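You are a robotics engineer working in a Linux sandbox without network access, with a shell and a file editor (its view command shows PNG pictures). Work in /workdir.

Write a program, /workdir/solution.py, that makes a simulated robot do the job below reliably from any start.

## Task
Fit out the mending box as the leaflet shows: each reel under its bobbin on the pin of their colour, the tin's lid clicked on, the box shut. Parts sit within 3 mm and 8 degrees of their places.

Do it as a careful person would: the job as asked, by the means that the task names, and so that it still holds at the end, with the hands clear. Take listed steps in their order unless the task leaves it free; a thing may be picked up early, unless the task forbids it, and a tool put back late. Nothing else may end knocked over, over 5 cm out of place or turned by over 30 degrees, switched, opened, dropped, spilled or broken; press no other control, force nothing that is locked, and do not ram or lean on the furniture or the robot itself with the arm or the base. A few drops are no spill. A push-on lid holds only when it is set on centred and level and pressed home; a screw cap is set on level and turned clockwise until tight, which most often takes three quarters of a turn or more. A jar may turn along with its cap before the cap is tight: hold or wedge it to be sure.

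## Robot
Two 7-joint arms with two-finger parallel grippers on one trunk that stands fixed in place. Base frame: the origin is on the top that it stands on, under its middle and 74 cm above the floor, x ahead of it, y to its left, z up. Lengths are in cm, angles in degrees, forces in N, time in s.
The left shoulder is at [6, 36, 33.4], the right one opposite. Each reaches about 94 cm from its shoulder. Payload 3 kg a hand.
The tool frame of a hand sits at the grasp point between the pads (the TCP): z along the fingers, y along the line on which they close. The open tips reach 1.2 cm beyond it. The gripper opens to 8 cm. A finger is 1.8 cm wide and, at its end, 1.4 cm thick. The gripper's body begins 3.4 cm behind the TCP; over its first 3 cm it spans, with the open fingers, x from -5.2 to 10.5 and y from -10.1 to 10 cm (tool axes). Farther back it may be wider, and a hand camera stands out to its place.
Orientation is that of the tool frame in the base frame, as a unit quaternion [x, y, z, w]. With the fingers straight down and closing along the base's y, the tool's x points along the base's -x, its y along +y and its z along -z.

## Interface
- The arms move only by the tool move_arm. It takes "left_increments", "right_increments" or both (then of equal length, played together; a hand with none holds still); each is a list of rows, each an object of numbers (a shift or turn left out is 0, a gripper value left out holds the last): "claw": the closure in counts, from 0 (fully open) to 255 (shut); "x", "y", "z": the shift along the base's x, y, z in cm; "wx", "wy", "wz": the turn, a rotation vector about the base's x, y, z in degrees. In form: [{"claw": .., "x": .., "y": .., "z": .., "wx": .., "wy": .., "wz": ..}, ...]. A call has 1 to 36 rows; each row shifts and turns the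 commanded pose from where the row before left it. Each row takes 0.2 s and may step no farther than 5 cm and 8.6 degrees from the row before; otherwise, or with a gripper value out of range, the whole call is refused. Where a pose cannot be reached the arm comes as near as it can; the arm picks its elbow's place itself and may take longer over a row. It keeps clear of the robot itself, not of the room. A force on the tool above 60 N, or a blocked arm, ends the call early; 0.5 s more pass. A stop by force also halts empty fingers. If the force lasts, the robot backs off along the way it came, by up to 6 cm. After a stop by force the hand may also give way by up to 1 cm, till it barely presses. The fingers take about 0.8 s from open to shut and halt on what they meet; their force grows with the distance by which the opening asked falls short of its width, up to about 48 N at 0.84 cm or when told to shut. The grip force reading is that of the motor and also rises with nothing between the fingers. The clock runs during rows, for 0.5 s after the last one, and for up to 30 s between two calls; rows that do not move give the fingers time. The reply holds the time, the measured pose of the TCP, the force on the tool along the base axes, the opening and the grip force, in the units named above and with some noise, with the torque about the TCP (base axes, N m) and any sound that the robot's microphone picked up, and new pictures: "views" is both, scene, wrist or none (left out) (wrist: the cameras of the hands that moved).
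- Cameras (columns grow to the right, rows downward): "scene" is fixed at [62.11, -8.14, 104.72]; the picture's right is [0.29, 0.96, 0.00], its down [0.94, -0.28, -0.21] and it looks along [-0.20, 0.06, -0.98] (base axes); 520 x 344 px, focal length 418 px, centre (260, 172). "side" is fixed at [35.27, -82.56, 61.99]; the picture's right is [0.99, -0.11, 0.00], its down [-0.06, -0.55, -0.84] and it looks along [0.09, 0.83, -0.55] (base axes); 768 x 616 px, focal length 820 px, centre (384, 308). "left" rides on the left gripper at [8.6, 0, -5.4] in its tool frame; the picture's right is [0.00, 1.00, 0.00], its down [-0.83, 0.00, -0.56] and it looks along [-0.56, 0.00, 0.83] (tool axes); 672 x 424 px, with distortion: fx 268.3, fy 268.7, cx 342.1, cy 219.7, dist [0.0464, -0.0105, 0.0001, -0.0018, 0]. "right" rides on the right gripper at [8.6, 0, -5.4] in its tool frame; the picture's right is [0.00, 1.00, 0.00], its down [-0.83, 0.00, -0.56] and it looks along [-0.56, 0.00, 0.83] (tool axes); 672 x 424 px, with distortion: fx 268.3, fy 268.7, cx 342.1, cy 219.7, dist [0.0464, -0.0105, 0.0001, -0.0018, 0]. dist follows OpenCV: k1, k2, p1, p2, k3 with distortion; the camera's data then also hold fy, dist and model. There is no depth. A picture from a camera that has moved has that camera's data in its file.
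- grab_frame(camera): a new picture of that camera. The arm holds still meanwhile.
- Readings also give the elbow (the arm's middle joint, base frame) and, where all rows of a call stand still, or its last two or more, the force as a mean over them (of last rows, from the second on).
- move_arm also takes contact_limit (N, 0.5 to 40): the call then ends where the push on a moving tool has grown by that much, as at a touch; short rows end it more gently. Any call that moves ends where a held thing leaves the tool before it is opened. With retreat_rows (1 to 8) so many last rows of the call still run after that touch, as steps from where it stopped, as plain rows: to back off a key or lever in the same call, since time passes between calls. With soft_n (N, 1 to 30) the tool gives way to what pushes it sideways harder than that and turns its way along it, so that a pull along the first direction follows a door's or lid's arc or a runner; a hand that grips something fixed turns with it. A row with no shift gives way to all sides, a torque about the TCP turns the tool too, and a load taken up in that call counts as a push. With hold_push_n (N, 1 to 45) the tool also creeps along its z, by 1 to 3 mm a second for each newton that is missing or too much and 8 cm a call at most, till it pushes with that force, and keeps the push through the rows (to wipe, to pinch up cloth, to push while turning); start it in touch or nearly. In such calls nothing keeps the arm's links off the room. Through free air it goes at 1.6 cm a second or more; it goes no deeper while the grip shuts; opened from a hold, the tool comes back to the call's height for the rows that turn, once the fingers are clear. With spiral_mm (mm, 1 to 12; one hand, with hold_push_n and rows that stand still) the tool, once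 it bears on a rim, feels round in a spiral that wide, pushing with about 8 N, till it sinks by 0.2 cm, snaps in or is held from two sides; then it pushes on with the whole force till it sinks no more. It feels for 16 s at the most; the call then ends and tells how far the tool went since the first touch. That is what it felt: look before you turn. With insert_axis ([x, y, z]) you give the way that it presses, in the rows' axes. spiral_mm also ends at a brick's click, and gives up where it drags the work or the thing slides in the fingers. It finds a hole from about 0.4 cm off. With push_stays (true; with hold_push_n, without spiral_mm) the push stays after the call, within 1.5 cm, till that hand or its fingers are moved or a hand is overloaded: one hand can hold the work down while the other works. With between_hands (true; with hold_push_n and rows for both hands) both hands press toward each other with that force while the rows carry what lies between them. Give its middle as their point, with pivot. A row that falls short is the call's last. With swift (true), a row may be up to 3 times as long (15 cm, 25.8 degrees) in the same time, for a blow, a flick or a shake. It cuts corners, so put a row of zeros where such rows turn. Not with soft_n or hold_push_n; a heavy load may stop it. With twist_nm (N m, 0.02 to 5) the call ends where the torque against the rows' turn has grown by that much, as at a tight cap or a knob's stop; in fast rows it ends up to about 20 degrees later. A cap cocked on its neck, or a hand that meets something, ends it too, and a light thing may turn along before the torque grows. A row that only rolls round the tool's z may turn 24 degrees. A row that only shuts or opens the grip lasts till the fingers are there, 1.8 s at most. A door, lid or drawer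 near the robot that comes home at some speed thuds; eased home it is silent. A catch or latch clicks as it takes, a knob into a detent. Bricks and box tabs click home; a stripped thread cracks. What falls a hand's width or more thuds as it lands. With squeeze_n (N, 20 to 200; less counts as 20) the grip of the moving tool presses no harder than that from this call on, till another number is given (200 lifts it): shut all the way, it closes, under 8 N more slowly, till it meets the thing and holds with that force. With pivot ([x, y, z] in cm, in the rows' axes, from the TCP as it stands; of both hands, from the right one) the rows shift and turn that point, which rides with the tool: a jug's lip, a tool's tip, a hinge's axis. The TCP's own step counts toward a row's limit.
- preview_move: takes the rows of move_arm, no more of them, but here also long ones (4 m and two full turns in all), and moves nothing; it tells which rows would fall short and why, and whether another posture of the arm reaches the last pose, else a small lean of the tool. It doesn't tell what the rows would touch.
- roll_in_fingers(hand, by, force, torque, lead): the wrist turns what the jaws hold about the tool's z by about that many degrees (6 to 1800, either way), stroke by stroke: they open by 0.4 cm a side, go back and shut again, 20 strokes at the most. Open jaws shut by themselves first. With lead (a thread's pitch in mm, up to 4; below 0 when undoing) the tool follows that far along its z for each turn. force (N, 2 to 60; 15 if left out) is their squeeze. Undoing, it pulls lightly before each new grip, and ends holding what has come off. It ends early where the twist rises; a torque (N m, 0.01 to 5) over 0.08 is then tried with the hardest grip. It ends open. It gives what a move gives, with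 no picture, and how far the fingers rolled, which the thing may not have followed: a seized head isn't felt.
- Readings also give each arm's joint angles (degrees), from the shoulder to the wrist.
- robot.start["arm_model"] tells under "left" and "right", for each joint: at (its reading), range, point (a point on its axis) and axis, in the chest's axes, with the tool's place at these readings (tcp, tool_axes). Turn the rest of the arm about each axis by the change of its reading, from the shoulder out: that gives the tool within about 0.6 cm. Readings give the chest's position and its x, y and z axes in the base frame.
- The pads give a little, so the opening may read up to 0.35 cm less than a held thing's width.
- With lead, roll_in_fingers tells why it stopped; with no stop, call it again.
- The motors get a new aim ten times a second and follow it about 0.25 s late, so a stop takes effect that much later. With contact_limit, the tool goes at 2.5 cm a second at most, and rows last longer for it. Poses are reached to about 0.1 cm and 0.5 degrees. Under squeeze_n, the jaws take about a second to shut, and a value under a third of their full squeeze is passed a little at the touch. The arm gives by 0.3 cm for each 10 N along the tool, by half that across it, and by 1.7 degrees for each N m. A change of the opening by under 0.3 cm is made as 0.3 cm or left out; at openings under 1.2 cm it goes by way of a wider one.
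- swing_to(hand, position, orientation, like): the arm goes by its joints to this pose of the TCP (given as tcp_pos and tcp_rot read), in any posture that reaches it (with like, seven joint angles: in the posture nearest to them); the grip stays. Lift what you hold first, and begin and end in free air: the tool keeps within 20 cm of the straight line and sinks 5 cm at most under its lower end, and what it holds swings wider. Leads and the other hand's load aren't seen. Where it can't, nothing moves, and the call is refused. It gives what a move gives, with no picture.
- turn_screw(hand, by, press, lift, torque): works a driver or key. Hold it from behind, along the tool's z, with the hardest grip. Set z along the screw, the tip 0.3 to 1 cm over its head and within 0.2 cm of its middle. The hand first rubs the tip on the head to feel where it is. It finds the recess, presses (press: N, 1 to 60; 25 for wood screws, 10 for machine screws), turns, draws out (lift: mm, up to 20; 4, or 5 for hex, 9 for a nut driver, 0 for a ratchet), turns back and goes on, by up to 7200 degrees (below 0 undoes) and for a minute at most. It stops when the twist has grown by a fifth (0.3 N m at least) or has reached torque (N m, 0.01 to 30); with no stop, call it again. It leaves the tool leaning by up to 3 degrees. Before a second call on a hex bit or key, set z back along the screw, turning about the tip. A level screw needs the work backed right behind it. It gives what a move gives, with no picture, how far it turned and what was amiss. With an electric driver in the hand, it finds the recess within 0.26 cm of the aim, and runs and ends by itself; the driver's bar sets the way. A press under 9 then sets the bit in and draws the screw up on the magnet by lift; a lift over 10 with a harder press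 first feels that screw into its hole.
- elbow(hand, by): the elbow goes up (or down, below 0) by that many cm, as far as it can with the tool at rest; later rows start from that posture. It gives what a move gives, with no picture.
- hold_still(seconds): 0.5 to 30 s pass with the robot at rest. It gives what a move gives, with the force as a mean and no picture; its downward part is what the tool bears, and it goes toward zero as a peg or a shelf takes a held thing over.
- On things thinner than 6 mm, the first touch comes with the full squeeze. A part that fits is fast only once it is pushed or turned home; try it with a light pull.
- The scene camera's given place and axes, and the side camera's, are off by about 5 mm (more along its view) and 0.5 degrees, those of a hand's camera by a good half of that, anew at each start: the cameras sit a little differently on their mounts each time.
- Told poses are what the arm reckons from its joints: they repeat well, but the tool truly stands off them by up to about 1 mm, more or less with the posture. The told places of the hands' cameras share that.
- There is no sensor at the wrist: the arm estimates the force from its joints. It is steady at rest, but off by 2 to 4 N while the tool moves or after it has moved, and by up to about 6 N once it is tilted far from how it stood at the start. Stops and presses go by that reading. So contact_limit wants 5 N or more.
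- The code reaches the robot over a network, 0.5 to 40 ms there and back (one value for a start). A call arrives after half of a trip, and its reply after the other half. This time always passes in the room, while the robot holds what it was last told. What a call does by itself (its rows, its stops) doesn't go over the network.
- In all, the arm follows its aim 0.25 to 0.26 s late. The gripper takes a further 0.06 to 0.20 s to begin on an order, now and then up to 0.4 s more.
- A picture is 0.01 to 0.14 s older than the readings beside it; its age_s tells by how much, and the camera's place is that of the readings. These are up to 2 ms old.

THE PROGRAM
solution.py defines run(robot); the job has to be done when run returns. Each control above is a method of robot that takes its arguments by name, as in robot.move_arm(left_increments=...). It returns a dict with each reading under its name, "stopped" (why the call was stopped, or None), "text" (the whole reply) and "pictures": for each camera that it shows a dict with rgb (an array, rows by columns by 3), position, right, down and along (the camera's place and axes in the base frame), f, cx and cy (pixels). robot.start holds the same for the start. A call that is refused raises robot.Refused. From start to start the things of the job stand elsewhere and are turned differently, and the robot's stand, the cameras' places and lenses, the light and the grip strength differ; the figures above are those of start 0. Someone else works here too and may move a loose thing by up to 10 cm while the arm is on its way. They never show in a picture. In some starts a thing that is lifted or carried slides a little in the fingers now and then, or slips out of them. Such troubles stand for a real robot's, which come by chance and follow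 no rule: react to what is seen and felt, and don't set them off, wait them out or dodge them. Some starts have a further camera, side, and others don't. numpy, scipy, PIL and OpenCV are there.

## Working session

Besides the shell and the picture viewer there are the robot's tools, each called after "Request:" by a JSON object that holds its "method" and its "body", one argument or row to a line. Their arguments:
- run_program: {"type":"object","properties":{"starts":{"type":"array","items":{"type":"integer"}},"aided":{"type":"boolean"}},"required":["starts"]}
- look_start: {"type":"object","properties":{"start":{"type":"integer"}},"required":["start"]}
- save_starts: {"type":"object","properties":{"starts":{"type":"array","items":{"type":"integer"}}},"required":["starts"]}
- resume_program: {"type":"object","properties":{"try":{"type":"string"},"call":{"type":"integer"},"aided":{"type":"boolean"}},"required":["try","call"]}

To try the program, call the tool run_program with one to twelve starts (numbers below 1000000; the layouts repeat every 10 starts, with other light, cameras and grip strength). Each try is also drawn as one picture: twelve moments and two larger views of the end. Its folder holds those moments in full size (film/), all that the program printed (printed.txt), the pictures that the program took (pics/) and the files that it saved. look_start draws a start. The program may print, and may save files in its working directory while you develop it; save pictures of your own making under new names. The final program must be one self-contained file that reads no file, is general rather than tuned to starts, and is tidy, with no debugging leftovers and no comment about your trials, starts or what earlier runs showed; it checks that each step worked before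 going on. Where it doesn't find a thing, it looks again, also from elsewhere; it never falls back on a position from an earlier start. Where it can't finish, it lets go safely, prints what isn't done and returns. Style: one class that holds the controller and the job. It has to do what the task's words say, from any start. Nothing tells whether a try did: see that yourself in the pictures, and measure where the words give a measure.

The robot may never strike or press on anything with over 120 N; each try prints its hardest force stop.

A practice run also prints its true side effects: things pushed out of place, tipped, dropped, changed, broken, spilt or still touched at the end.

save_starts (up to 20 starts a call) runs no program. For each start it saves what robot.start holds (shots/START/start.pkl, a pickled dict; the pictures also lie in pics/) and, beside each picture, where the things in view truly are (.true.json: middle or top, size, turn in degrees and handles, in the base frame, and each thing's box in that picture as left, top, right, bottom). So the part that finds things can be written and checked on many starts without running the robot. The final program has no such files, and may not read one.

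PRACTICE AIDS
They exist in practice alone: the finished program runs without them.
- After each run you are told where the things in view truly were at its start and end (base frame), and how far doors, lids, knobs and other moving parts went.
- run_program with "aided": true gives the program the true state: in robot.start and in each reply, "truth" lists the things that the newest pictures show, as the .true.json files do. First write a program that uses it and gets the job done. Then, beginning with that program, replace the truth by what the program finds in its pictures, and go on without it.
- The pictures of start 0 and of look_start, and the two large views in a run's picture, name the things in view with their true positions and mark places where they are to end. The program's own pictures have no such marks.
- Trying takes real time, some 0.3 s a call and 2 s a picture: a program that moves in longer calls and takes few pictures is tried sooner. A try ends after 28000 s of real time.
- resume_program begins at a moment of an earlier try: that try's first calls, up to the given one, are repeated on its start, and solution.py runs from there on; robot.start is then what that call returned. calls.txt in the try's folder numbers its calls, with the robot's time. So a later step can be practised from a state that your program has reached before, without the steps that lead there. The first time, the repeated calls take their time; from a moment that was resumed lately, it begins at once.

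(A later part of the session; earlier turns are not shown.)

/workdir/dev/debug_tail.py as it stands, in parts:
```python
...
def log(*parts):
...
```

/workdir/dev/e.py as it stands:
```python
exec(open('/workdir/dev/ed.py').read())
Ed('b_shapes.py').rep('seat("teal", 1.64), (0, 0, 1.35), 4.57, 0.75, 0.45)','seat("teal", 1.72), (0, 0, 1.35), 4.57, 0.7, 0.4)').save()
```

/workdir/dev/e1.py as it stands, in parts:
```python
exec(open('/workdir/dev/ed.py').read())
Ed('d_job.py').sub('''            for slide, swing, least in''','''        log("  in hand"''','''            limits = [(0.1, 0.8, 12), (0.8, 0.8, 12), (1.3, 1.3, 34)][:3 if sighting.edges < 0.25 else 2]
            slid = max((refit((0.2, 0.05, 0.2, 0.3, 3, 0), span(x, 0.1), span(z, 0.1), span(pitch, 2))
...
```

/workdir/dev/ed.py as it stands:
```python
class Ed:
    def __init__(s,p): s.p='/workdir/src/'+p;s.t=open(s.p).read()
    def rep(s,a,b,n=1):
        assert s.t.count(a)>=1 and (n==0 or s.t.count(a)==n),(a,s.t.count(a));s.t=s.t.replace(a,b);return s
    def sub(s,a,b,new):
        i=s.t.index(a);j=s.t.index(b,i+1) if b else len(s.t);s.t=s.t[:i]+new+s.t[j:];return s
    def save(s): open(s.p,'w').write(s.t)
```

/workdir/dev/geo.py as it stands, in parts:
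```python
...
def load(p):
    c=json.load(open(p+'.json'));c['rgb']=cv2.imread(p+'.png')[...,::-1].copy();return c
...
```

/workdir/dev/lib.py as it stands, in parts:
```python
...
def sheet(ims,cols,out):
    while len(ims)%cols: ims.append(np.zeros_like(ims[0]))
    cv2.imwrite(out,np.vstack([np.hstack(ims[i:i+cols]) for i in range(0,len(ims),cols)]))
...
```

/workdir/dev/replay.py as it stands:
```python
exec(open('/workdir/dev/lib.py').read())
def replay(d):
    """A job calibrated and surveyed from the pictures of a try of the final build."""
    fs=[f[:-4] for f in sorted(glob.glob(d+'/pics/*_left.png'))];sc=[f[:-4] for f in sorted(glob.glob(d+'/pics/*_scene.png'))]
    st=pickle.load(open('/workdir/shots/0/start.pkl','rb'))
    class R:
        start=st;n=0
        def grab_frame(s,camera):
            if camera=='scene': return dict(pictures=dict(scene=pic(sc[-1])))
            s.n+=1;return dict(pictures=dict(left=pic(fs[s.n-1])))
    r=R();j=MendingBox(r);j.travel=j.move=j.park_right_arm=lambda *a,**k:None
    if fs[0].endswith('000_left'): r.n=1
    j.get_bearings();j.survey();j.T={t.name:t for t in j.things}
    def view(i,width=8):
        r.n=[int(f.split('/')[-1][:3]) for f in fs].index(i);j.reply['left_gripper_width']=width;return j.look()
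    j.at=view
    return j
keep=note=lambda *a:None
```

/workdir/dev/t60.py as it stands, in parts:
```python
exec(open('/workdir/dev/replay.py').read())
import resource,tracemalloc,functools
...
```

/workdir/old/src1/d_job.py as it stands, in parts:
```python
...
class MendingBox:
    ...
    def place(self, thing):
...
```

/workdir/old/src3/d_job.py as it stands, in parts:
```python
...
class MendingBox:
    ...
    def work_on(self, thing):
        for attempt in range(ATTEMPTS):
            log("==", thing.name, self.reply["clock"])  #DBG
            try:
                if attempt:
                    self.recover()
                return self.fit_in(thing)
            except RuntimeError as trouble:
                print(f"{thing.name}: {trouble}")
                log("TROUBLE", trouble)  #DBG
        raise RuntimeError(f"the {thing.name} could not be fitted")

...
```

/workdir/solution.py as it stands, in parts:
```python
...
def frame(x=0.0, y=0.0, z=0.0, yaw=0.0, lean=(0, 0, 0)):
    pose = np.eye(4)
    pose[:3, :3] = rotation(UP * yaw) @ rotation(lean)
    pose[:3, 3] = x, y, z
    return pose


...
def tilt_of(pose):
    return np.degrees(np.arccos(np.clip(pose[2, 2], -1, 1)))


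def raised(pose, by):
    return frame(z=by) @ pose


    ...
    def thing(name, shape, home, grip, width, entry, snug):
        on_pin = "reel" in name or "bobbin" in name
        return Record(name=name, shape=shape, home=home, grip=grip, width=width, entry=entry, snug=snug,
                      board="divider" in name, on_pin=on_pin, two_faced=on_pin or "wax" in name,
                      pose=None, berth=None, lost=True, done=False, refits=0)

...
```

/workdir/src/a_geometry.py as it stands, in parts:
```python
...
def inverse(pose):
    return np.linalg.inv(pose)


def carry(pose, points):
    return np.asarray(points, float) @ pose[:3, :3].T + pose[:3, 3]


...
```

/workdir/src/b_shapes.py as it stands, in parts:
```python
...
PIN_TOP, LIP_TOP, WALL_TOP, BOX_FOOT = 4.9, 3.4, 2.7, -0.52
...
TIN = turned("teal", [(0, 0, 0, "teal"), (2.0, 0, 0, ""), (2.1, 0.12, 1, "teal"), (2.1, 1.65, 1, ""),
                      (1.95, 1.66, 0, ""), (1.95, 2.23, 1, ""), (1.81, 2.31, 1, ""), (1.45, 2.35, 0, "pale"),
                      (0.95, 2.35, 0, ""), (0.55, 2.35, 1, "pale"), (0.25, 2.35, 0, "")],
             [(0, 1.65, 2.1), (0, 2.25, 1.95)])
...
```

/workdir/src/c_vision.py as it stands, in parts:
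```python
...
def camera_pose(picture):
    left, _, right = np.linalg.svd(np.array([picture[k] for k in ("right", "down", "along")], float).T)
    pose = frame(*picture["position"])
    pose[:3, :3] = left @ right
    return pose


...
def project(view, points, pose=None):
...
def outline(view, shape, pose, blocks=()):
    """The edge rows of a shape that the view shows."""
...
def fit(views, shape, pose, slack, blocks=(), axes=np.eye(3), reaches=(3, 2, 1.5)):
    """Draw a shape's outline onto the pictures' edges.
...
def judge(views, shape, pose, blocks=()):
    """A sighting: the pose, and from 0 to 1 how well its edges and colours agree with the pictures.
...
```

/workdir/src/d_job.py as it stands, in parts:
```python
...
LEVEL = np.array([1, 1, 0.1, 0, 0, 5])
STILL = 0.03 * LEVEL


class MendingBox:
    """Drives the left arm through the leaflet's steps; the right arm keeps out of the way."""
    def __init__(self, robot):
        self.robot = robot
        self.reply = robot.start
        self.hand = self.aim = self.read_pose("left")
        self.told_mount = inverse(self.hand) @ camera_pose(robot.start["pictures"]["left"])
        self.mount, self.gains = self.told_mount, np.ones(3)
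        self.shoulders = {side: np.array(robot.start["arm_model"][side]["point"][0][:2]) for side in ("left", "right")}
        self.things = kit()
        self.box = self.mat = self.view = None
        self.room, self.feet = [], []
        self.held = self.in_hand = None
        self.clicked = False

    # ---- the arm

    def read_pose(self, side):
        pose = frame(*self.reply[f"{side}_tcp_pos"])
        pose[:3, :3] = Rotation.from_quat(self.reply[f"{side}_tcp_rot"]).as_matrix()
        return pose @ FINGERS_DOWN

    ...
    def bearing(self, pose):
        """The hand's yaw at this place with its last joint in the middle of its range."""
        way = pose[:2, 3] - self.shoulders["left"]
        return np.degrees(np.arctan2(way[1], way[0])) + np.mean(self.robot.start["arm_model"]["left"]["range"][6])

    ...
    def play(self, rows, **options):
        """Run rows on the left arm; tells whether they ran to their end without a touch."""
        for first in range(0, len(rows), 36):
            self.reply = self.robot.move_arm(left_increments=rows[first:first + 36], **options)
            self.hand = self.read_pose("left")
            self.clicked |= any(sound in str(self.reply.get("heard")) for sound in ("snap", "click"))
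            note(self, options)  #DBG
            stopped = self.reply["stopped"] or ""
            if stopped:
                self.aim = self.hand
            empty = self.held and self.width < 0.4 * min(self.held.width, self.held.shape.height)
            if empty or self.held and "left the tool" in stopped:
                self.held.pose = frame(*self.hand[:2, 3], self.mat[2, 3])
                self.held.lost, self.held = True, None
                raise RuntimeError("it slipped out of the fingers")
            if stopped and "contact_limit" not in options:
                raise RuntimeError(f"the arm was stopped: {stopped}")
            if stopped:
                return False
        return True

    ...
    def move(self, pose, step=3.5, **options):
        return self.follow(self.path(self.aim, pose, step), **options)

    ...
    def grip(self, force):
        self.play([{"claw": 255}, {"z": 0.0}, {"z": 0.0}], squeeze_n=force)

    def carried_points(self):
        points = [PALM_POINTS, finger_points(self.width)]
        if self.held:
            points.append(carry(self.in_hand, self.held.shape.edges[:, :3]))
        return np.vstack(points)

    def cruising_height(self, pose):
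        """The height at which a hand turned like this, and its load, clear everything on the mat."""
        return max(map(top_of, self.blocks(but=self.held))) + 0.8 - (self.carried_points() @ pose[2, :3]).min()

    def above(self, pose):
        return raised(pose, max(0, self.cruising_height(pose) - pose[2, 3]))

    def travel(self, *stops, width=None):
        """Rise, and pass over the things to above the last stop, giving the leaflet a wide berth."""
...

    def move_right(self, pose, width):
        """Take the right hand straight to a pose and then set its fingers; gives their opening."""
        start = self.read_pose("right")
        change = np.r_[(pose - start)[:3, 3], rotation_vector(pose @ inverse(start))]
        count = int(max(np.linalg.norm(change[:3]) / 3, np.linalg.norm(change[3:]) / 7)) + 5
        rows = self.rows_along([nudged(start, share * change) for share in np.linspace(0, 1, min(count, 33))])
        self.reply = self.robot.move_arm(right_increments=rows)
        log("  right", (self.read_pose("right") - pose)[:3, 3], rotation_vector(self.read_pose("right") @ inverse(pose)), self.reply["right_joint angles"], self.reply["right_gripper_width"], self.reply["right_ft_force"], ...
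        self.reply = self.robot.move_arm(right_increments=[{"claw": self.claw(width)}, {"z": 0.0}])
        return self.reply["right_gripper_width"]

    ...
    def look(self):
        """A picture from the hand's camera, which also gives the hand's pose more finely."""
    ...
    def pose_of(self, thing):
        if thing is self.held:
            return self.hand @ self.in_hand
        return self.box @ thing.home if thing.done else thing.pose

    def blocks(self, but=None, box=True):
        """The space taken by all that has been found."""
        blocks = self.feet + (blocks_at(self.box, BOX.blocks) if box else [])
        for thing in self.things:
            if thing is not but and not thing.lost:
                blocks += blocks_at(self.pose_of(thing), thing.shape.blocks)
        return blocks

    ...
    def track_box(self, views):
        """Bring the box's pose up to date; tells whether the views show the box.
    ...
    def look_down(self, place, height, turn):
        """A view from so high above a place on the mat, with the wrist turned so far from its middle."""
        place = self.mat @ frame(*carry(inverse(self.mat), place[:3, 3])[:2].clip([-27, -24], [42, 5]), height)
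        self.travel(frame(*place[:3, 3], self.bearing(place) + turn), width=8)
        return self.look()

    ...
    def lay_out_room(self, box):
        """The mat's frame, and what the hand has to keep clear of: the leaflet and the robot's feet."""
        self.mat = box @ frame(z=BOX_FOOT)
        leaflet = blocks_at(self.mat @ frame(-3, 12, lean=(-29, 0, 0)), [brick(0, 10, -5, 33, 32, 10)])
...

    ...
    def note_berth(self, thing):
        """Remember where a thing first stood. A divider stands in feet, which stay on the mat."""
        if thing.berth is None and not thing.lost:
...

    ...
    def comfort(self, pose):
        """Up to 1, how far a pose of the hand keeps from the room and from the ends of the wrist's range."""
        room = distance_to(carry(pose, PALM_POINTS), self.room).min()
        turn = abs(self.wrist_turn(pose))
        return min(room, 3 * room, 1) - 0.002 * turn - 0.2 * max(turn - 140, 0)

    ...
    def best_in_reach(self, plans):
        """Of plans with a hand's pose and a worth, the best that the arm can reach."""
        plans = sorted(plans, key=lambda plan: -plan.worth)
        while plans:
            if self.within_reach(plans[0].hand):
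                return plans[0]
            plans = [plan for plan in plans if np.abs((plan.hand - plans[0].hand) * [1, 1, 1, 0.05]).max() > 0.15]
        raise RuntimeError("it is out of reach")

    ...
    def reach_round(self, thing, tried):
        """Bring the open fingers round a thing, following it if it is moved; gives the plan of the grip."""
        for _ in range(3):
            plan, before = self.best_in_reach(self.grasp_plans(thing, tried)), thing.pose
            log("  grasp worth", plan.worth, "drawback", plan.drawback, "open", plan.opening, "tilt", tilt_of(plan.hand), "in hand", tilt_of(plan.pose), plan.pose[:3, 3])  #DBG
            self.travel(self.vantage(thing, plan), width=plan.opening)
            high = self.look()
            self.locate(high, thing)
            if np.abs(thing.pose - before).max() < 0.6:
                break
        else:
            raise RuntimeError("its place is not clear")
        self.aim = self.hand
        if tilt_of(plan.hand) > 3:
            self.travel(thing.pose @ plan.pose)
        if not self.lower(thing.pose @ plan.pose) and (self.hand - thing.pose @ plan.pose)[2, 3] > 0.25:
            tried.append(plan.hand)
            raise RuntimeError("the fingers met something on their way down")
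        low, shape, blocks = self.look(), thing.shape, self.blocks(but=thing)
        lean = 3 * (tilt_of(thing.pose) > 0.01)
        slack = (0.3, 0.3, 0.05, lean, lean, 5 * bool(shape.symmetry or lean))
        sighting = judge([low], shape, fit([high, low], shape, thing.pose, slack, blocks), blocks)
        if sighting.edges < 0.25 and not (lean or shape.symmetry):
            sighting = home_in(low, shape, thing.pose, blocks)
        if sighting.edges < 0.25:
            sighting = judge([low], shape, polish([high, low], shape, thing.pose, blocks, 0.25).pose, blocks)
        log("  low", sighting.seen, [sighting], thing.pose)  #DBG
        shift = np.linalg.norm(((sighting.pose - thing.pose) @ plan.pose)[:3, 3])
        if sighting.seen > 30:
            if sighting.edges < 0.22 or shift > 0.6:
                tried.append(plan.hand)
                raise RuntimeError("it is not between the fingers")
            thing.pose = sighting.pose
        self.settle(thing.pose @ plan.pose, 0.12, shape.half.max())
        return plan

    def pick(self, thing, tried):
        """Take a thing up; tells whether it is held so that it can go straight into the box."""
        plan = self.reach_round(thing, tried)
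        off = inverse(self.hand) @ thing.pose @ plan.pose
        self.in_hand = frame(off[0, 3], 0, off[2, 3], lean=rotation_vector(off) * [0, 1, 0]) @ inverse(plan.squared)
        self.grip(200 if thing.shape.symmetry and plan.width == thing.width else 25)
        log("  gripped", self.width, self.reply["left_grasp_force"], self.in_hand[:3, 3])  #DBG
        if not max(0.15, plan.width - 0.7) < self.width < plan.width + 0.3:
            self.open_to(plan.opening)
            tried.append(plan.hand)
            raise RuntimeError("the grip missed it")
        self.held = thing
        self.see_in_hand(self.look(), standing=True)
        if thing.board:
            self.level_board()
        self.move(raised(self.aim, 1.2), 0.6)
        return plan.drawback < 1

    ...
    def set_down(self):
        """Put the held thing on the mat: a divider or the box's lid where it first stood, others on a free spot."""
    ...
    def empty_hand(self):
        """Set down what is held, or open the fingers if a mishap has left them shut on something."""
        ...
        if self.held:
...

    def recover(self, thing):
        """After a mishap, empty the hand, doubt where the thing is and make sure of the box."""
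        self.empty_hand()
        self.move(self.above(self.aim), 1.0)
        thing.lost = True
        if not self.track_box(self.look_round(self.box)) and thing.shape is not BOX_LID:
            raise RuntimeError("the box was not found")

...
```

```bash
cd /workdir; grep -n -B3 -A3 "approached as far" runs/038_start94/log.txt | cut -c1-190 | head -70; python3 - <<'E'
import pickle,glob,numpy as np
np.set_printoptions(suppress=True,linewidth=150)
for d in sorted(glob.glob('runs/038_*')):
    K=pickle.load(open(d+'/kept.pkl','rb'));J=np.array([k['joints'] for k in K])
    print(d[9:],J.min(0).round(),J.max(0).round())
K=pickle.load(open('runs/038_start94/kept.pkl','rb'))
for i,k in enumerate(K):
    if i>108 and i%2==0: print(i,k['held'],k['hand'][:3,3].round(),k['joints'])
E
```

```text
268-[v100]   track box 518 e0.53 c0.94 [-0.03  0.07  0.  ] yaw 0.1 axis [0. 0.]
269-[v101]   in hand e0.44 c0.77 [-0.04  0.   -1.89] yaw 90.0 axis [-0.2 -0. ]
270-[v101]     settle [0.01 0.05 0.06] [-0.11 -0.04 -0.37]
271:[v101]   NOTE 420.60 {'left hand out of reach, approached as far as the arm can': 'row 5 (row 5: joint 7 at its end (1 is a', 'stopped in row 5 (left hand)': 'the force on the tool chang
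272-[v101]   inserted [-0.01  0.21  0.86] [-3.1, 3.4, 0.1] 4.14
273-[v102]   in hand e0.40 c0.79 [-0.04 -0.   -1.89] yaw 90.0 axis [-0.2 -0. ]
274-[v102]   place yaw 133.33 1.55
275:[v102]   NOTE 423.80 {'left hand out of reach, approached as far as the arm can': 'row 2 (row 2: joint 7 at its end (1 is a'} [-1.4, 1.8, -1.9]
276-[v103]   in hand e0.49 c0.82 [-0.04 -0.   -1.9 ] yaw 90.0 axis [-0.2 -0. ]
277-[v103]   track box 416 e0.54 c1.00 [ 0.15 -0.06 -0.01] yaw -0.9 axis [0. 0.]
278:[v103]   NOTE 425.10 {'left hand out of reach, approached as far as the arm can': 'row 1 (row 1: joint 7 at its end (1 is a'} [-0.2, 0.8, -1.9]
279-[v104]   in hand e0.51 c0.81 [-0.04 -0.   -1.9 ] yaw 90.0 axis [-0.2 -0. ]
280-[v104]     settle [0.2  0.22 3.47] [  -0.13   -0.32 -119.27]
281:[v104]   NOTE 427.20 {'left hand out of reach, approached as far as the arm can': 'row 1 (row 1: joint 7 at its end (1 is a'} [-1.3, 2.0, -1.9]
282-[v104]     settle [0.22 0.21 3.5 ] [  -0.15   -0.42 -119.82]
283:[v104]   NOTE 428.00 {'left hand out of reach, approached as far as the arm can': 'row 1 (row 1: joint 7 at its end (1 is a'} [-1.2, 2.2, -1.9]
284-[v104]     settle [0.22 0.21 3.49] [  -0.15   -0.42 -119.82]
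285:[v104]   NOTE 428.70 {'left hand out of reach, approached as far as the arm can': 'row 1 (row 1: joint 7 at its end (1 is a'} [-1.3, 2.0, -1.9]
286:[v104]   NOTE 429.40 {'left hand out of reach, approached as far as the arm can': 'row 1 (row 1: joint 7 at its end (1 is a'} [-1.3, 2.1, -1.9]
287-[v104]   inserted [0.22 0.21 4.29] [-1.3, 2.1, -1.9] 4.14
288-[v105]   in hand e0.52 c0.79 [-0.04 -0.01 -1.9 ] yaw 90.0 axis [-0.2 -0. ]
289-[v105]   SHORT 431.60 [ 0.12  0.07 -4.64] [-39.6, 81.0, 88.0, 135.1, -85.2, 82.6, -208.9]
start100 [ -21.   -4.    6.   93.  -54.   12. -177.] [ 49.  49.  64. 155.   3.  44.  94.]
start101 [  -4.   -8.   20.  115.  -17.   26. -163.] [ 29.  24.  45. 148.   4.  44.  77.]
start102 [ -28.   -3.    7.   83.  -52.   14. -163.] [ 44.  54.  63. 154.   2.  48.  94.]
start103 [ -30.   -5.    9.   91.  -54.   12. -170.] [ 31.  50.  61. 156.   2.  44.  93.]
start92 [ -28.   -3.    6.   83.  -51.   14. -166.] [ 44.  54.  60. 154.   2.  48.  94.]
start93 [ -31.   -6.  -14.   91.  -48.   11. -178.] [ 49.  50.  46. 157.   5.  44.  93.]
start94 [ -39.   -4.  -44.   77.  -92.    9. -209.] [ 94.  83.  84. 156.  50.  80. 107.]
start95 [ -31.   -2.    9.   78.  -48.   13. -162.] [ 28.  58.  57. 151.   1.  50.  94.]
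start96 [ -48.   -3.   14.   77.  -62.   16. -160.] [ 27.  59.  68. 151.   2.  64.  98.]
start97 [ -29.   -7.  -44.   89.  -43.   13. -181.] [ 77.  51.  50. 154.  30.  46.  91.]
start98 [ -42.   -2.    6.   76.  -50.   12. -163.] [ 37.  58.  58. 152.   2.  51. 101.]
start99 [ -37.   -2.    9.   79.  -65.   15. -180.] [ 31.  58.  61. 151.   1.  50.  94.]
110 None [67. 23.  8.] [28.6, 36.2, -16.8, 109.4, 16.6, 36.6, -55.5]
112 None [71. 27.  2.] [22.7, 47.2, -15.5, 99.1, 19.2, 36.3, -60.9]
114 button tin [46.  8.  8.] [44.1, 17.7, -7.7, 139.2, 7.5, 23.4, -59.9]
116 button tin [46.  8.  2.] [44.1, 27.1, -6.8, 136.9, 11.3, 16.6, -62.5]
118 None [62. 18.  7.] [33.9, 30.8, -15.3, 118.8, 14.8, 32.2, -58.3]
120 tape measure [62. 18.  2.] [31.7, 37.8, -12.3, 116.9, 16.9, 27.1, -59.1]
122 tape measure [52. 13.  3.] [36.2, 28.1, -7.9, 132.4, 11.5, 20.1, -72.0]
124 None [52. 13.  7.] [37.6, 22.0, -9.8, 133.7, 8.4, 24.9, -69.4]
126 None [73. 18.  2.] [26.9, 52.6, -13.4, 88.8, 16.4, 40.7, -51.3]
128 tin's lid [46.  8.  8.] [45.0, 18.8, -8.5, 138.8, 7.0, 23.0, -59.2]
130 tin's lid [46.  8.  4.] [43.1, 25.1, -6.2, 137.3, 8.5, 18.2, -60.8]
132 None [43. 11. 13.] [20.0, 5.9, 13.7, 146.7, -3.3, 27.6, -177.6]
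134 None [43. 10. 13.] [31.8, 5.8, 2.5, 146.7, -0.3, 27.4, 0.2]
136 None [ 26. -12.   8.] [41.2, 24.5, 23.8, 132.0, -22.1, 27.3, -55.3]
138 box's lid [ 26. -12.   5.] [42.5, 28.2, 21.5, 131.5, -24.6, 23.6, -53.7]
140 box's lid [43. 10.  9.] [28.4, 12.2, 5.4, 146.4, -3.2, 21.1, -12.6]
142 None [43. 11. 11.] [27.9, 9.6, 6.0, 146.8, -2.6, 23.3, -13.5]
```

```bash
cd /workdir; python3 - <<'E'
exec(open('/workdir/dev/ed.py').read())
e=Ed('d_job.py')
e.rep('''        self.clicked = False

    # ---- the arm''','''        self.clicked = self.cramped = False

    # ---- the arm''')
e.rep('''            stopped = self.reply["stopped"] or ""
            if stopped:
                self.aim = self.hand
''','''            stopped, short = self.reply["stopped"] or "", "out of reach" in self.reply["text"]
            self.cramped |= short
            if stopped or short:
                self.aim = self.hand
''')
e.rep('''            if stopped and "contact_limit" not in options:
''','''            if short:
                raise RuntimeError("the arm fell short of its aim")
            if stopped and "contact_limit" not in options:
''')
e.rep('''    def move_right(self, pose, width):''','''    def as_far_as_it_gets(self, motion, *stops, **options):
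        """Make a motion in free air that may as well fall short."""
        try:
            motion(*stops, **options)
        except RuntimeError:
            if "out of reach" not in self.reply["text"]:
                raise

    def unwind(self):
        """If the arm has come to the end of a joint, raise it and swing it back into its first posture."""
        if self.cramped:
            self.as_far_as_it_gets(self.move, raised(self.aim, self.cruising_height(self.aim) + 18 - self.aim[2, 3]), 1)
            if self.hand[2, 3] < self.cruising_height(self.hand) + 6:
                raise RuntimeError("the arm has no room to swing back")
            start = self.robot.start
            self.reply = self.robot.swing_to(hand="left", position=start["left_tcp_pos"],
                                             orientation=start["left_tcp_rot"], like=start["left_joint angles"])
            self.hand = self.aim = self.read_pose("left")
            log("  UNWOUND", self.reply["left_joint angles"], self.reply["stopped"])  #DBG
            self.cramped = False

    def move_right(self, pose, width):''')
e.rep('''        self.travel(frame(*place[:3, 3], self.bearing(place) + turn), width=8)
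''','''        self.unwind()
        self.as_far_as_it_gets(self.travel, frame(*place[:3, 3], self.bearing(place) + turn), width=8)
''')
e.rep('''- 0.002 * turn - 0.2 * max(turn - 140, 0)''','''- 0.002 * turn - 0.2 * max(turn - 140, 0) - 40 * (turn > 155)''')
e.rep('''        raise RuntimeError("it is out of reach")''','''        self.cramped = True
        raise RuntimeError("it is out of reach")''')
e.rep('''        """Bring the open fingers round a thing, following it if it is moved; gives the plan of the grip."""
''','''        """Bring the open fingers round a thing, following it if it is moved; gives the plan of the grip."""
        self.unwind()
''')
e.rep('''        self.aim = self.hand
        if tilt_of(plan.hand) > 3:''','''        self.aim = self.hand
        tried.append(plan.hand)
        if tilt_of(plan.hand) > 3:''')
e.rep('''            tried.append(plan.hand)
            raise RuntimeError("the fingers met''','''            raise RuntimeError("the fingers met''')
e.rep('''                tried.append(plan.hand)
                raise RuntimeError("it is not between''','''                raise RuntimeError("it is not between''')
e.rep('''            tried.append(plan.hand)
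            raise RuntimeError("the grip missed it")
''','''            raise RuntimeError("the grip missed it")
        tried.pop()
''')
e.rep('''        if self.held:
            self.set_down()
        elif''','''        if self.held:
            self.unwind()
            self.set_down()
        elif''')
e.rep('''        self.empty_hand()
        self.move(self.above(self.aim), 1.0)
        thing.lost = True''','''        self.empty_hand()
        self.unwind()
        self.move(self.above(self.aim), 1.0)
        thing.lost = True''')
e.save()
E
python3 dev/build.py final; awk 'length>120' solution.py; cat dev/x_state69.py | cut -c1-300; grep -n "x_state69" dev/*.py | head -3; cat dev/build.py
```

```text
STATE = {'mount': [[-0.0014185521115492837, 0.8264873513003047, 0.5629535023876431, -8.066555127082191], [0.9999815176163787, 0.004500602513087199, -0.004087664695596458, 0.08553626503499068], [-0.005912033114864356, 0.5629372990996652, -0.8264784601832175, 4.92287624098374], [0.0, 0.0, 0.0, 1.0]], 
ARM = {'left': {'at': [10.65, -1.21, 4.81, 126.0, 0.15, 55.29, 15.36], 'range': [[-164.0, 164.0], [-99.0, 99.0], [-164.0, 164.0], [6.0, 174.0], [-164.0, 164.0], [-33.0, 179.0], [-209.0, 119.0]], 'point': [[6.0, 36.0, 0.0], [6.0, 36.0, 0.0], [5.34, 36.12, 31.6], [13.29, 33.93, 31.77], [48.23, 24.3, 1
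dev/t51.py:14:open('dev/x_state69.py','w').write('\n\nSTATE = '+repr(S)+'\nARM = '+repr(j.robot.start['arm_model'])+'\n')
import os,sys
src=''.join(open('/workdir/src/'+f).read() for f in sorted(os.listdir('/workdir/src')) if f.endswith('.py'))
if 'final' in sys.argv: src=''.join(l for l in src.splitlines(True) if '#DBG' not in l)
else:
    src+=open('/workdir/dev/debug_tail.py').read()
    for extra in sys.argv[1:]: src+=open(extra).read()
compile(src,'solution.py','exec');open('/workdir/solution.py','w').write(src)
```

```bash
cd /workdir; python3 - <<'E'
exec(open('/workdir/dev/ed.py').read())
e=Ed('d_job.py')
e.rep('''STILL = 0.03 * LEVEL
''','''STILL = 0.03 * LEVEL
FELL_SHORT = "the arm fell short of its aim"
''')
e.rep('''RuntimeError("the arm fell short of its aim")''','RuntimeError(FELL_SHORT)')
e.rep('''        except RuntimeError:
            if "out of reach" not in self.reply["text"]:''','''        except RuntimeError as trouble:
            if str(trouble) != FELL_SHORT:''')
e.rep('''            if self.hand[2, 3] < self.cruising_height(self.hand) + 6:''','''            self.cramped = False
            if self.hand[2, 3] < self.cruising_height(self.hand) + 6:''')
e.rep('''  #DBG
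            self.cramped = False
''','''  #DBG
''')
e.save()
E
cat > dev/t61.py <<'E'
exec(open('/workdir/dev/replay.py').read())
j=replay('runs/039_start114')
for t in j.things[:14]: t.done=True
j.track_box([j.at(309,4.65)])
S=dict(mount=j.mount.tolist(),gains=j.gains.tolist(),box=j.box.tolist(),told=j.told_mount.tolist(),mat=j.mat.tolist(),poses={t.name:t.pose.tolist() for t in j.things})
st=j.robot.start
open('dev/x_state114.py','w').write('\n\nSTATE = '+repr(S)+'\nFIRST = '+repr({k:st[k] for k in ('arm_model','left_tcp_pos','left_tcp_rot','left_joint angles')})+'\n')
print([t.name for t in j.things if not t.done])
E
sed -i "s#sorted(glob.glob(d+'/pics/\*_left.png'))#sorted(glob.glob(d+'/pics/*_left.png'),key=lambda f:int(f.split('/')[-1].split('_')[0]))#; s#int(f.split('/')\[-1\]\[:3\]) for f in fs#int(f.split('/')[-1].split('_')[0]) for f in fs#" dev/replay.py
cat > dev/x_resume114.py <<'E'

def _bearings(self):
    A = np.array
    self.mount, self.gains, self.box, self.told_mount = A(STATE["mount"]), A(STATE["gains"]), A(STATE["box"]), A(STATE["told"])
    self.lay_out_room(A(STATE["mat"]) @ frame(z=-BOX_FOOT))
    for i, t in enumerate(self.things):
        t.pose, t.lost = A(STATE["poses"][t.name]), False
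        self.note_berth(t)
        t.done = i < 14
    if self.reply["left_grasp_force"] > 10:
        t = self.things[13]
        t.done, self.held, self.in_hand = False, t, frame(0, 0, -1.89, 90)
    self.robot.start = {**self.robot.start, **FIRST}
    self.look()


MendingBox.get_bearings, MendingBox.survey = _bearings, lambda self: None


def run(robot):
    robot.start = {"arm_model": FIRST["arm_model"], **robot.start, **robot.hold_still(seconds=0.5), **robot.grab_frame(camera="left")}
    MendingBox(robot).run()
E
python3 dev/build.py; python3 dev/t61.py && python3 dev/build.py dev/x_state114.py dev/x_resume114.py
```

```text
['button tin', 'tape measure', "tin's lid", "box's lid"]
```

Request:
{"method": "resume_program", "body": {
  "try": "039_start114",
  "call": 275
}}

```text
start 114: the program ran to its end; ended at 607 s after 142 calls; force stops 0; side effects: none; picture: runs/041_start114/film.png
truly, at the start (base frame, cm): long divider middle [51.6, 0.1, 1.6], turned 42.0 degrees; short divider middle [49.9, -8.8, 1.6], turned 42.0 degrees; short divider middle [63.7, 3.5, 1.6], turned 42.0 degrees; red cotton reel middle [60.6, 34.3, 1.9], turned 42.0 degrees; red wound bobbin middle [60.3, 26.0, 0.7], turned 42.0 degrees; yellow cotton reel middle [52.1, 26.7, 1.9], turned 42.0 degrees; yellow wound bobbin middle [68.9, 33.6, 0.7], turned 42.0 degrees; green cotton reel middle [64.9, 38.1, 1.9], turned 42.0 degrees; green wound bobbin middle [56.1, 22.2, 0.7], turned 42.0 degrees; blue cotton reel middle [56.3, 30.5, 1.9], turned 42.0 degrees; blue wound bobbin middle [64.6, 29.8, 0.7], turned 42.0 degrees; pincushion middle [72.7, 27.6, 1.8], turned 42.0 degrees; round tape measure middle [61.5, 17.6, 1.0], turned 42.0 degrees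; thread wax cake middle [77.7, 22.0, 1.0], turned 42.0 degrees; button tin middle [67.1, 22.6, 1.2], turned 42.0 degrees; thimble middle [68.3, 13.7, 1.2], turned 42.0 degrees
truly, at the end (base frame, cm): long divider middle [43.2, 10.0, 2.1], turned 42.0 degrees; short divider middle [46.1, 12.7, 2.1], turned 132.0 degrees; short divider middle [40.2, 7.4, 2.1], turned 132.0 degrees; red cotton reel middle [33.3, 6.3, 2.4], turned -35.0 degrees; red wound bobbin middle [33.3, 6.3, 4.8], turned -31.0 degrees; yellow cotton reel middle [35.9, 8.7, 2.4], turned 99.0 degrees; yellow wound bobbin middle [35.9, 8.7, 4.8], turned -30.0 degrees; green cotton reel middle [45.3, 17.1, 2.4], turned -59.0 degrees; pincushion middle [39.7, 1.8, 2.3], turned 179.0 degrees; thread wax cake middle [41.8, 14.1, 1.5], turned -41.0 degrees; thimble middle [39.3, 11.7, 1.7], turned -14.0 degrees; wooden box lid middle [43.2, 10.1, 6.1], turned -138.0 degrees; mending box middle [43.2, 10.1, 2.8], turned 42.0 degrees; black work board middle [47.0, 5.4, 0.1], turned 42.0 degrees; mending box leaflet middle [17.9, 23.2, 12.5], turned 38.0 degrees
button tin: the arm fell short of its aim
```

```bash
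cd /workdir; grep -n "UNWOUND\|TROUBLE\|==\|result\|heard" runs/041_start114/log.txt | cut -c1-160; python3 - <<'E'
p='/workdir/dev/x_resume114.py';s=open(p).read()
s=s.replace('''        t = self.things[13]
        t.done, self.held, self.in_hand = False, t, frame(0, 0, -1.89, 90)
''','''        t = self.things[14]
        self.held, self.in_hand = t, frame(0, 0, -t.grip[2])
''').replace('''MendingBox.get_bearings,''','''_fetch = MendingBox.fetch
MendingBox.fetch = lambda self, thing, tried: [] if self.held else _fetch(self, thing, tried)
MendingBox.get_bearings,''')
open(p,'w').write(s)
E
python3 dev/build.py dev/x_state114.py dev/x_resume114.py
```

```text
1:[v0] == button tin 419.80
4:[v0] TROUBLE the arm fell short of its aim
5:[v0] == button tin 423.30
6:[v0]   UNWOUND [3.5, -1.2, 11.8, 125.8, 0.4, 55.5, 15.0] None
28:[v15]   result 166 e0.59 c0.79 [ 0.04 -0.02 -0.  ] yaw 0.0 axis [0.2 0.3]
29:[v15] == tape measure 492.80
44:[v22]   result 134 e0.81 c0.91 [-0.   -0.04 -0.01] yaw -0.0 axis [0.1 0. ]
45:[v22] == tin's lid 517.70
63:[v28]   NOTE 550.70 {'heard': 'snap', 'stopped in row 9 (left hand)': 'the force on the tool changed by as much'} [0.9, 0.2, 2.6]
66:[v29]   result 92 e0.72 c0.79 [ 0.04  0.04 -0.01] yaw 0.0 axis [-0.2 -0. ]
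67:[v29] == box's lid 552.00
104:[v41]   result 189 e0.69 c1.00 [ 0.04 -0.03  0.02] yaw -0.1 axis [0.  0.1]
```

Request:
{"method": "resume_program", "body": {
  "try": "039_start114",
  "call": 368
}}

```text
start 114: the program ran to its end; ended at 751 s after 138 calls; force stops 0; side effects: none; picture: runs/042_start114/film.png
truly, at the start (base frame, cm): long divider middle [51.6, 0.1, 1.6], turned 42.0 degrees; short divider middle [49.9, -8.8, 1.6], turned 42.0 degrees; short divider middle [63.7, 3.5, 1.6], turned 42.0 degrees; red cotton reel middle [60.6, 34.3, 1.9], turned 42.0 degrees; red wound bobbin middle [60.3, 26.0, 0.7], turned 42.0 degrees; yellow cotton reel middle [52.1, 26.7, 1.9], turned 42.0 degrees; yellow wound bobbin middle [68.9, 33.6, 0.7], turned 42.0 degrees; green cotton reel middle [64.9, 38.1, 1.9], turned 42.0 degrees; green wound bobbin middle [56.1, 22.2, 0.7], turned 42.0 degrees; blue cotton reel middle [56.3, 30.5, 1.9], turned 42.0 degrees; blue wound bobbin middle [64.6, 29.8, 0.7], turned 42.0 degrees; pincushion middle [72.7, 27.6, 1.8], turned 42.0 degrees; round tape measure middle [61.5, 17.6, 1.0], turned 42.0 degrees; thread wax cake middle [77.7, 22.0, 1.0], turned 42.0 degrees; button tin middle [67.1, 22.6, 1.2], turned 42.0 degrees; thimble middle [68.3, 13.7, 1.2], turned 42.0 degrees
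truly, at the end (base frame, cm): long divider middle [43.3, 9.9, 2.1], turned 42.0 degrees; short divider middle [46.3, 12.7, 2.1], turned 132.0 degrees; short divider middle [40.3, 7.3, 2.1], turned 132.0 degrees; red cotton reel middle [33.4, 6.3, 2.4], turned -35.0 degrees; red wound bobbin middle [33.4, 6.3, 4.8], turned -31.0 degrees; yellow cotton reel middle [36.1, 8.7, 2.4], turned 99.0 degrees; yellow wound bobbin middle [36.1, 8.7, 4.8], turned -30.0 degrees; green cotton reel middle [45.5, 17.1, 2.4], turned -59.0 degrees; pincushion middle [39.8, 1.8, 2.3], turned 179.0 degrees; thread wax cake middle [42.0, 14.1, 1.5], turned -41.0 degrees; thimble middle [39.5, 11.7, 1.7], turned -14.0 degrees; wooden box lid middle [43.3, 9.9, 6.1], turned -138.0 degrees; mending box middle [43.3, 10.0, 2.8], turned 42.0 degrees; black work board middle [47.0, 5.4, 0.1], turned 42.0 degrees; mending box leaflet middle [17.9, 23.2, 12.5], turned 38.0 degrees
button tin: the arm fell short of its aim
tin's lid: it is not between the fingers
```

```bash
cd /workdir; grep -n "UNWOUND\|TROUBLE\|==\|result\|heard" runs/042_start114/log.txt | cut -c1-160; grep -B5 -A9 "not between" runs/042_start114/log.txt | cut -c1-170; python3 dev/build.py; cat dev/verify.py | cut -c1-260; timeout 560 python3 dev/verify.py 'runs/039_start10*' 2>&1 | tail -14
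```

```text
1:[v0] == button tin 518.20
4:[v0] TROUBLE the arm fell short of its aim
5:[v0] == button tin 519.30
6:[v0]   UNWOUND [-12.2, -1.5, 27.6, 126.1, 0.6, 55.2, 14.9] None
29:[v16]   result 166 e0.58 c0.79 [ 0.04 -0.05 -0.02] yaw 0.0 axis [0.6 0.5]
30:[v16] == tape measure 603.80
46:[v23]   result 134 e0.85 c1.00 [-0.03 -0.03 -0.  ] yaw -0.0 axis [ 0.1 -0. ]
47:[v23] == tin's lid 626.60
51:[v25] TROUBLE it is not between the fingers
52:[v25] == tin's lid 634.10
74:[v39]   NOTE 701.70 {'heard': 'snap', 'stopped in row 7 (left hand)': 'the force on the tool changed by as much'} [0.6, -1.0, 7.2]
77:[v40]   result 90 e0.70 c0.82 [-0.01  0.04 -0.02] yaw -0.0 axis [-0.2  0. ]
78:[v40] == box's lid 703.00
111:[v51]   result 189 e0.70 c1.00 [-0.04  0.01  0.02] yaw -0.0 axis [0.  0.1]
[v23]   result 134 e0.85 c1.00 [-0.03 -0.03 -0.  ] yaw -0.0 axis [ 0.1 -0. ]
[v23] == tin's lid 626.60
[v23]   grasp worth 4.79 drawback 0.00 open 5.97 tilt 0.00 in hand 0.00 [0.   0.   1.35]
[v24]   locate e0.78 c1.00 [-0.04 -0.01 -0.01] yaw -0.0 axis [0. 0.] still 0.82
[v25]   low 85 e0.02 c0.04 [-0.   -0.03 -0.04] yaw -0.2 axis [0.1 0.3]
[v25] TROUBLE it is not between the fingers
[v25] == tin's lid 634.10
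[v29]   track box 2703 e0.57 c0.00 [ 0.01 -0.01  0.02] yaw -0.0 axis [0. 0.]
[v33]   seek tin's lid 0.62 e0.62 c1.00 [ 28.19 -19.33   0.09] yaw 0.2 axis [0. 0.] tilt 0.00
[v33]   grasp worth 4.79 drawback 0.00 open 5.97 tilt 0.00 in hand 0.00 [0.   0.   1.35]
[v34]   locate e0.69 c1.00 [-0.01 -0.01 -0.02] yaw 0.0 axis [0. 0.] still 0.69
[v35]   low 84 e0.76 c1.00 [-0.02 -0.04 -0.05] yaw 0.0 axis [0. 0.]
[v35]     settle [-0.04 -0.03  0.14] [-0.17  0.06  0.12]
[v35]   gripped 4.40 23.00 [ 0.04  0.   -1.49]
[v36]   in hand e0.70 c1.00 [ 0.04 -0.   -1.49] yaw 108.0 axis [-0.1 -0. ] | e0.76 c1.00 [ 0.05 -0.   -1.51] yaw 108.0 axis [0.1 0. ]
exec(open('/workdir/dev/replay.py').read())
import multiprocessing as mp
cv2.setNumThreads(1)
def one(d):
    MendingBox.survey=lambda s:None
    j=replay(d);ids=[int(f.split('/')[-1][:3]) for f in sorted(glob.glob(d+'/pics/*_left.png'))]
    for t in j.things[:-1]: t.done,t.lost=True,False
    H=[inverse(j.mat)@camera_pose(json.load(open(f'{d}/pics/{i:03d}_left.json')))@inverse(j.told_mount) for i in ids]
    rnd=[n for n in range(len(ids)-3) if all(np.abs(h[:3,3]-[0,0,13]).max()<1.2 for h in H[n:n+4])]
    for n in rnd[::-1]:
        V=[j.at(i) for i in ids[n:n+4]]
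        if j.track_box(V): break
    out=d[-8:]
    for t,W in ((j.things[-2],V),(j.things[-1],[j.at(ids[-1],3.5)])):
        home=j.box@t.home;b=j.blocks(but=t);s=judge(W,t.shape,fit(W,t.shape,home,(.5,.5,.5,3,3,3*bool(t.shape.symmetry)),b),b);off=inverse(home)@s.pose
        out+=f' | {t.name} e{s.edges:.2f} off {off[:3,3]} tilt {tilt_of(off):.1f} yaw {yaw_of(off):.1f}'
    v=V[1];u,w=project(v,j.box[:3,3]+2*UP).astype(int);a=cv2.resize(cv2.getRectSubPix(v.image[...,::-1].astype(np.uint8),(480,340),(int(u),max(170,int(w)))),(282,200))
    f=cv2.imread(sorted(glob.glob(d+'/film/*'))[-1]);f=cv2.resize(f,(282,200),interpolation=cv2.INTER_AREA)
    return out,cv2.putText(np.hstack([a,f]),d.split('start')[-1],(3,18),0,.6,(0,255,255),2)
R=mp.Pool(2).map(one,sorted(glob.glob(sys.argv[1])),1)
for o,_ in R: print(o)
sheet([i for _,i in R],3,'dev/a.png')
start104 | tin's lid e0.69 off [0.03 0.03 0.17] tilt 0.3 yaw 0.0 | box's lid e0.67 off [-0.   -0.03  0.04] tilt 0.2 yaw -0.1
start105 | tin's lid e0.67 off [-0.    0.01  0.02] tilt 0.6 yaw -0.0 | box's lid e0.64 off [-0.05  0.    0.02] tilt 0.2 yaw 0.1
start106 | tin's lid e0.74 off [-0.03 -0.02  0.02] tilt 1.3 yaw -0.0 | box's lid e0.64 off [-0.03  0.    0.02] tilt 0.1 yaw -0.2
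start107 | tin's lid e0.69 off [0.04 0.05 0.05] tilt 0.5 yaw -0.0 | box's lid e0.61 off [ 0.   -0.04 -0.01] tilt 0.4 yaw -0.1
start108 | tin's lid e0.69 off [0.05 0.06 0.04] tilt 0.4 yaw 0.0 | box's lid e0.58 off [0.03 0.02 0.01] tilt 0.1 yaw -0.2
start109 | tin's lid e0.62 off [0.05 0.05 0.02] tilt 1.5 yaw 0.0 | box's lid e0.24 off [-0.03  0.11  0.01] tilt 0.2 yaw -0.5
```

```bash
cd /workdir; cat dev/t52.py | cut -c1-260; grep -n "tin's lid" src/b_shapes.py; cat > dev/t62.py <<'E'
exec(open('/workdir/dev/replay.py').read())
MendingBox.survey=lambda s:None
ims=[]
for d in ('runs/039_start104','runs/039_start105','runs/039_start109'):
    j=replay(d);ids=sorted(int(f.split('/')[-1].split('_')[0]) for f in glob.glob(d+'/pics/*_left.png'))
    for t in j.things[:-1]: t.done,t.lost=True,False
    H=[inverse(j.mat)@camera_pose(json.load(open(f'{d}/pics/{i:03d}_left.json')))@inverse(j.told_mount) for i in ids]
    n=[n for n in range(len(ids)-3) if all(np.abs(h[:3,3]-[0,0,13]).max()<1.2 for h in H[n:n+4])][-1]
    V=[j.at(i) for i in ids[n:n+4]];j.track_box(V)
    t=j.things[-2];home=j.box@t.home;b=j.blocks(but=t)
    print(d,[(z,round(judge(V,t.shape,fit(V,t.shape,raised(home,z),(.3,.3,0,0,0,0),b),b).edges,2)) for z in (-.1,0,.05,.1,.17,.25,.35)])
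    v=max(V,key=lambda v:len(outline(v,TIN,j.pose_of(j.things[14]),j.blocks(but=j.things[14]))))
    for v in V[:4]:
        u,w=project(v,carry(home,t.shape.middle));ims.append(cv2.resize(cv2.getRectSubPix(v.image[...,::-1].astype(np.uint8),(120,120),(u,w)),(300,300),interpolation=cv2.INTER_CUBIC))
    v=j.at(ids[-1],3.5);ims.append(cv2.resize(v.image[...,::-1].astype(np.uint8),(300,300)))
sheet(ims,5,'dev/a.png')
E
python3 dev/t62.py; ls runs/039_start109/film
```

```text
exec(open('/workdir/dev/replay.py').read())
import multiprocessing as mp,re,os
cv2.setNumThreads(1)
def one(d):
    try:
        fs=[f[:-4] for f in sorted(glob.glob(d+'/pics/*_left.png'))];ids=[int(f.split('/')[-1].split('_')[0]) for f in fs]
        if max(ids)>999: return d,None
        j=replay(d)
        for t in j.things[:-2]: t.done=True
        # the last four views with open fingers from the same point over the box
        P=[camera_pose(json.load(open(f+'.json')))@inverse(j.told_mount) for f in fs]
        ks=[k for k in range(len(P)-3) if all(np.linalg.norm((P[k+i]-P[k])[:3,3])<.5 for i in range(4)) and abs((P[k]-j.mat)[2,3]-13)<.4 and abs(wrap(yaw_of(P[k+1])-yaw_of(P[k])))>80]
        k=ks[-1];vs=[j.at(ids[k+i]) for i in range(4)];j.track_box(vs)
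        lid=j.things[-2];out={}
        v=j.at(ids[k-1],0)
        blocks=j.blocks(but=lid);out['old']=j.is_home([v],lid),LOGGED[-1]
        j.join_tin(lid);out['new']=j.is_home([v],lid),LOGGED[-1];lid.done=True
        for t in j.things[:-1]:
            home,blocks=j.box@t.home,j.blocks(but=t)
            s=judge(vs,t.shape,fit(vs,t.shape,home,LEVEL,blocks),blocks)
            s2=judge(vs,t.shape,fit(vs,t.shape,home,(0.3,0.3,0.1,2,2,2*bool(t.shape.symmetry)),blocks),blocks)
            o,o2=inverse(home)@s.pose,inverse(home)@s2.pose
            out[t.name]=(s.seen,s.edges,np.hypot(*o[:2,3]),o[2,3],s2.edges,np.hypot(*o2[:2,3]),o2[2,3],tilt_of(o2),j.near_home(t,s2.pose))
        return d,out
    except Exception as e: return d,repr(e)
ds=sorted(glob.glob('runs/02[25]_*')+glob.glob('runs/019_*')+glob.glob('runs/016_*')+glob.glob('runs/015_*'))
R=mp.Pool(2).map(one,ds,1);pickle.dump(R,open('dev/t52.pkl','wb'))
for d,o in R: print(d[5:],o if not isinstance(o,dict) else (o['old'],o['new']))
R=[(d,o) for d,o in R if isinstance(o,dict)]
for n in list(R[0][1])[2:]:
    A=np.array([o[n] for d,o in R],float);print(n.ljust(22),'min',A.min(0),'max',A.max(0),np.sort(A[:,1])[:4],R[A[:,1].argmin()][0][5:])
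298:        thing("tin's lid", TIN_LID, seat("teal", 1.72), (0, 0, 1.35), 4.57, 0.7, 0.4),
runs/039_start104 [(-0.1, np.float64(0.47)), (0, np.float64(0.56)), (0.05, np.float64(0.6)), (0.1, np.float64(0.66)), (0.17, np.float64(0.68)), (0.25, np.float64(0.61)), (0.35, np.float64(0.48))]
runs/039_start105 [(-0.1, np.float64(0.56)), (0, np.float64(0.66)), (0.05, np.float64(0.65)), (0.1, np.float64(0.63)), (0.17, np.float64(0.52)), (0.25, np.float64(0.42)), (0.35, np.float64(0.32))]
runs/039_start109 [(-0.1, np.float64(0.55)), (0, np.float64(0.6)), (0.05, np.float64(0.6)), (0.1, np.float64(0.56)), (0.17, np.float64(0.47)), (0.25, np.float64(0.37)), (0.35, np.float64(0.35))]
00_0s.png
01_28s.png
02_77s.png
03_101s.png
04_136s.png
05_171s.png
06_206s.png
07_259s.png
08_323s.png
09_404s.png
10_503s.png
11_604s.png
```

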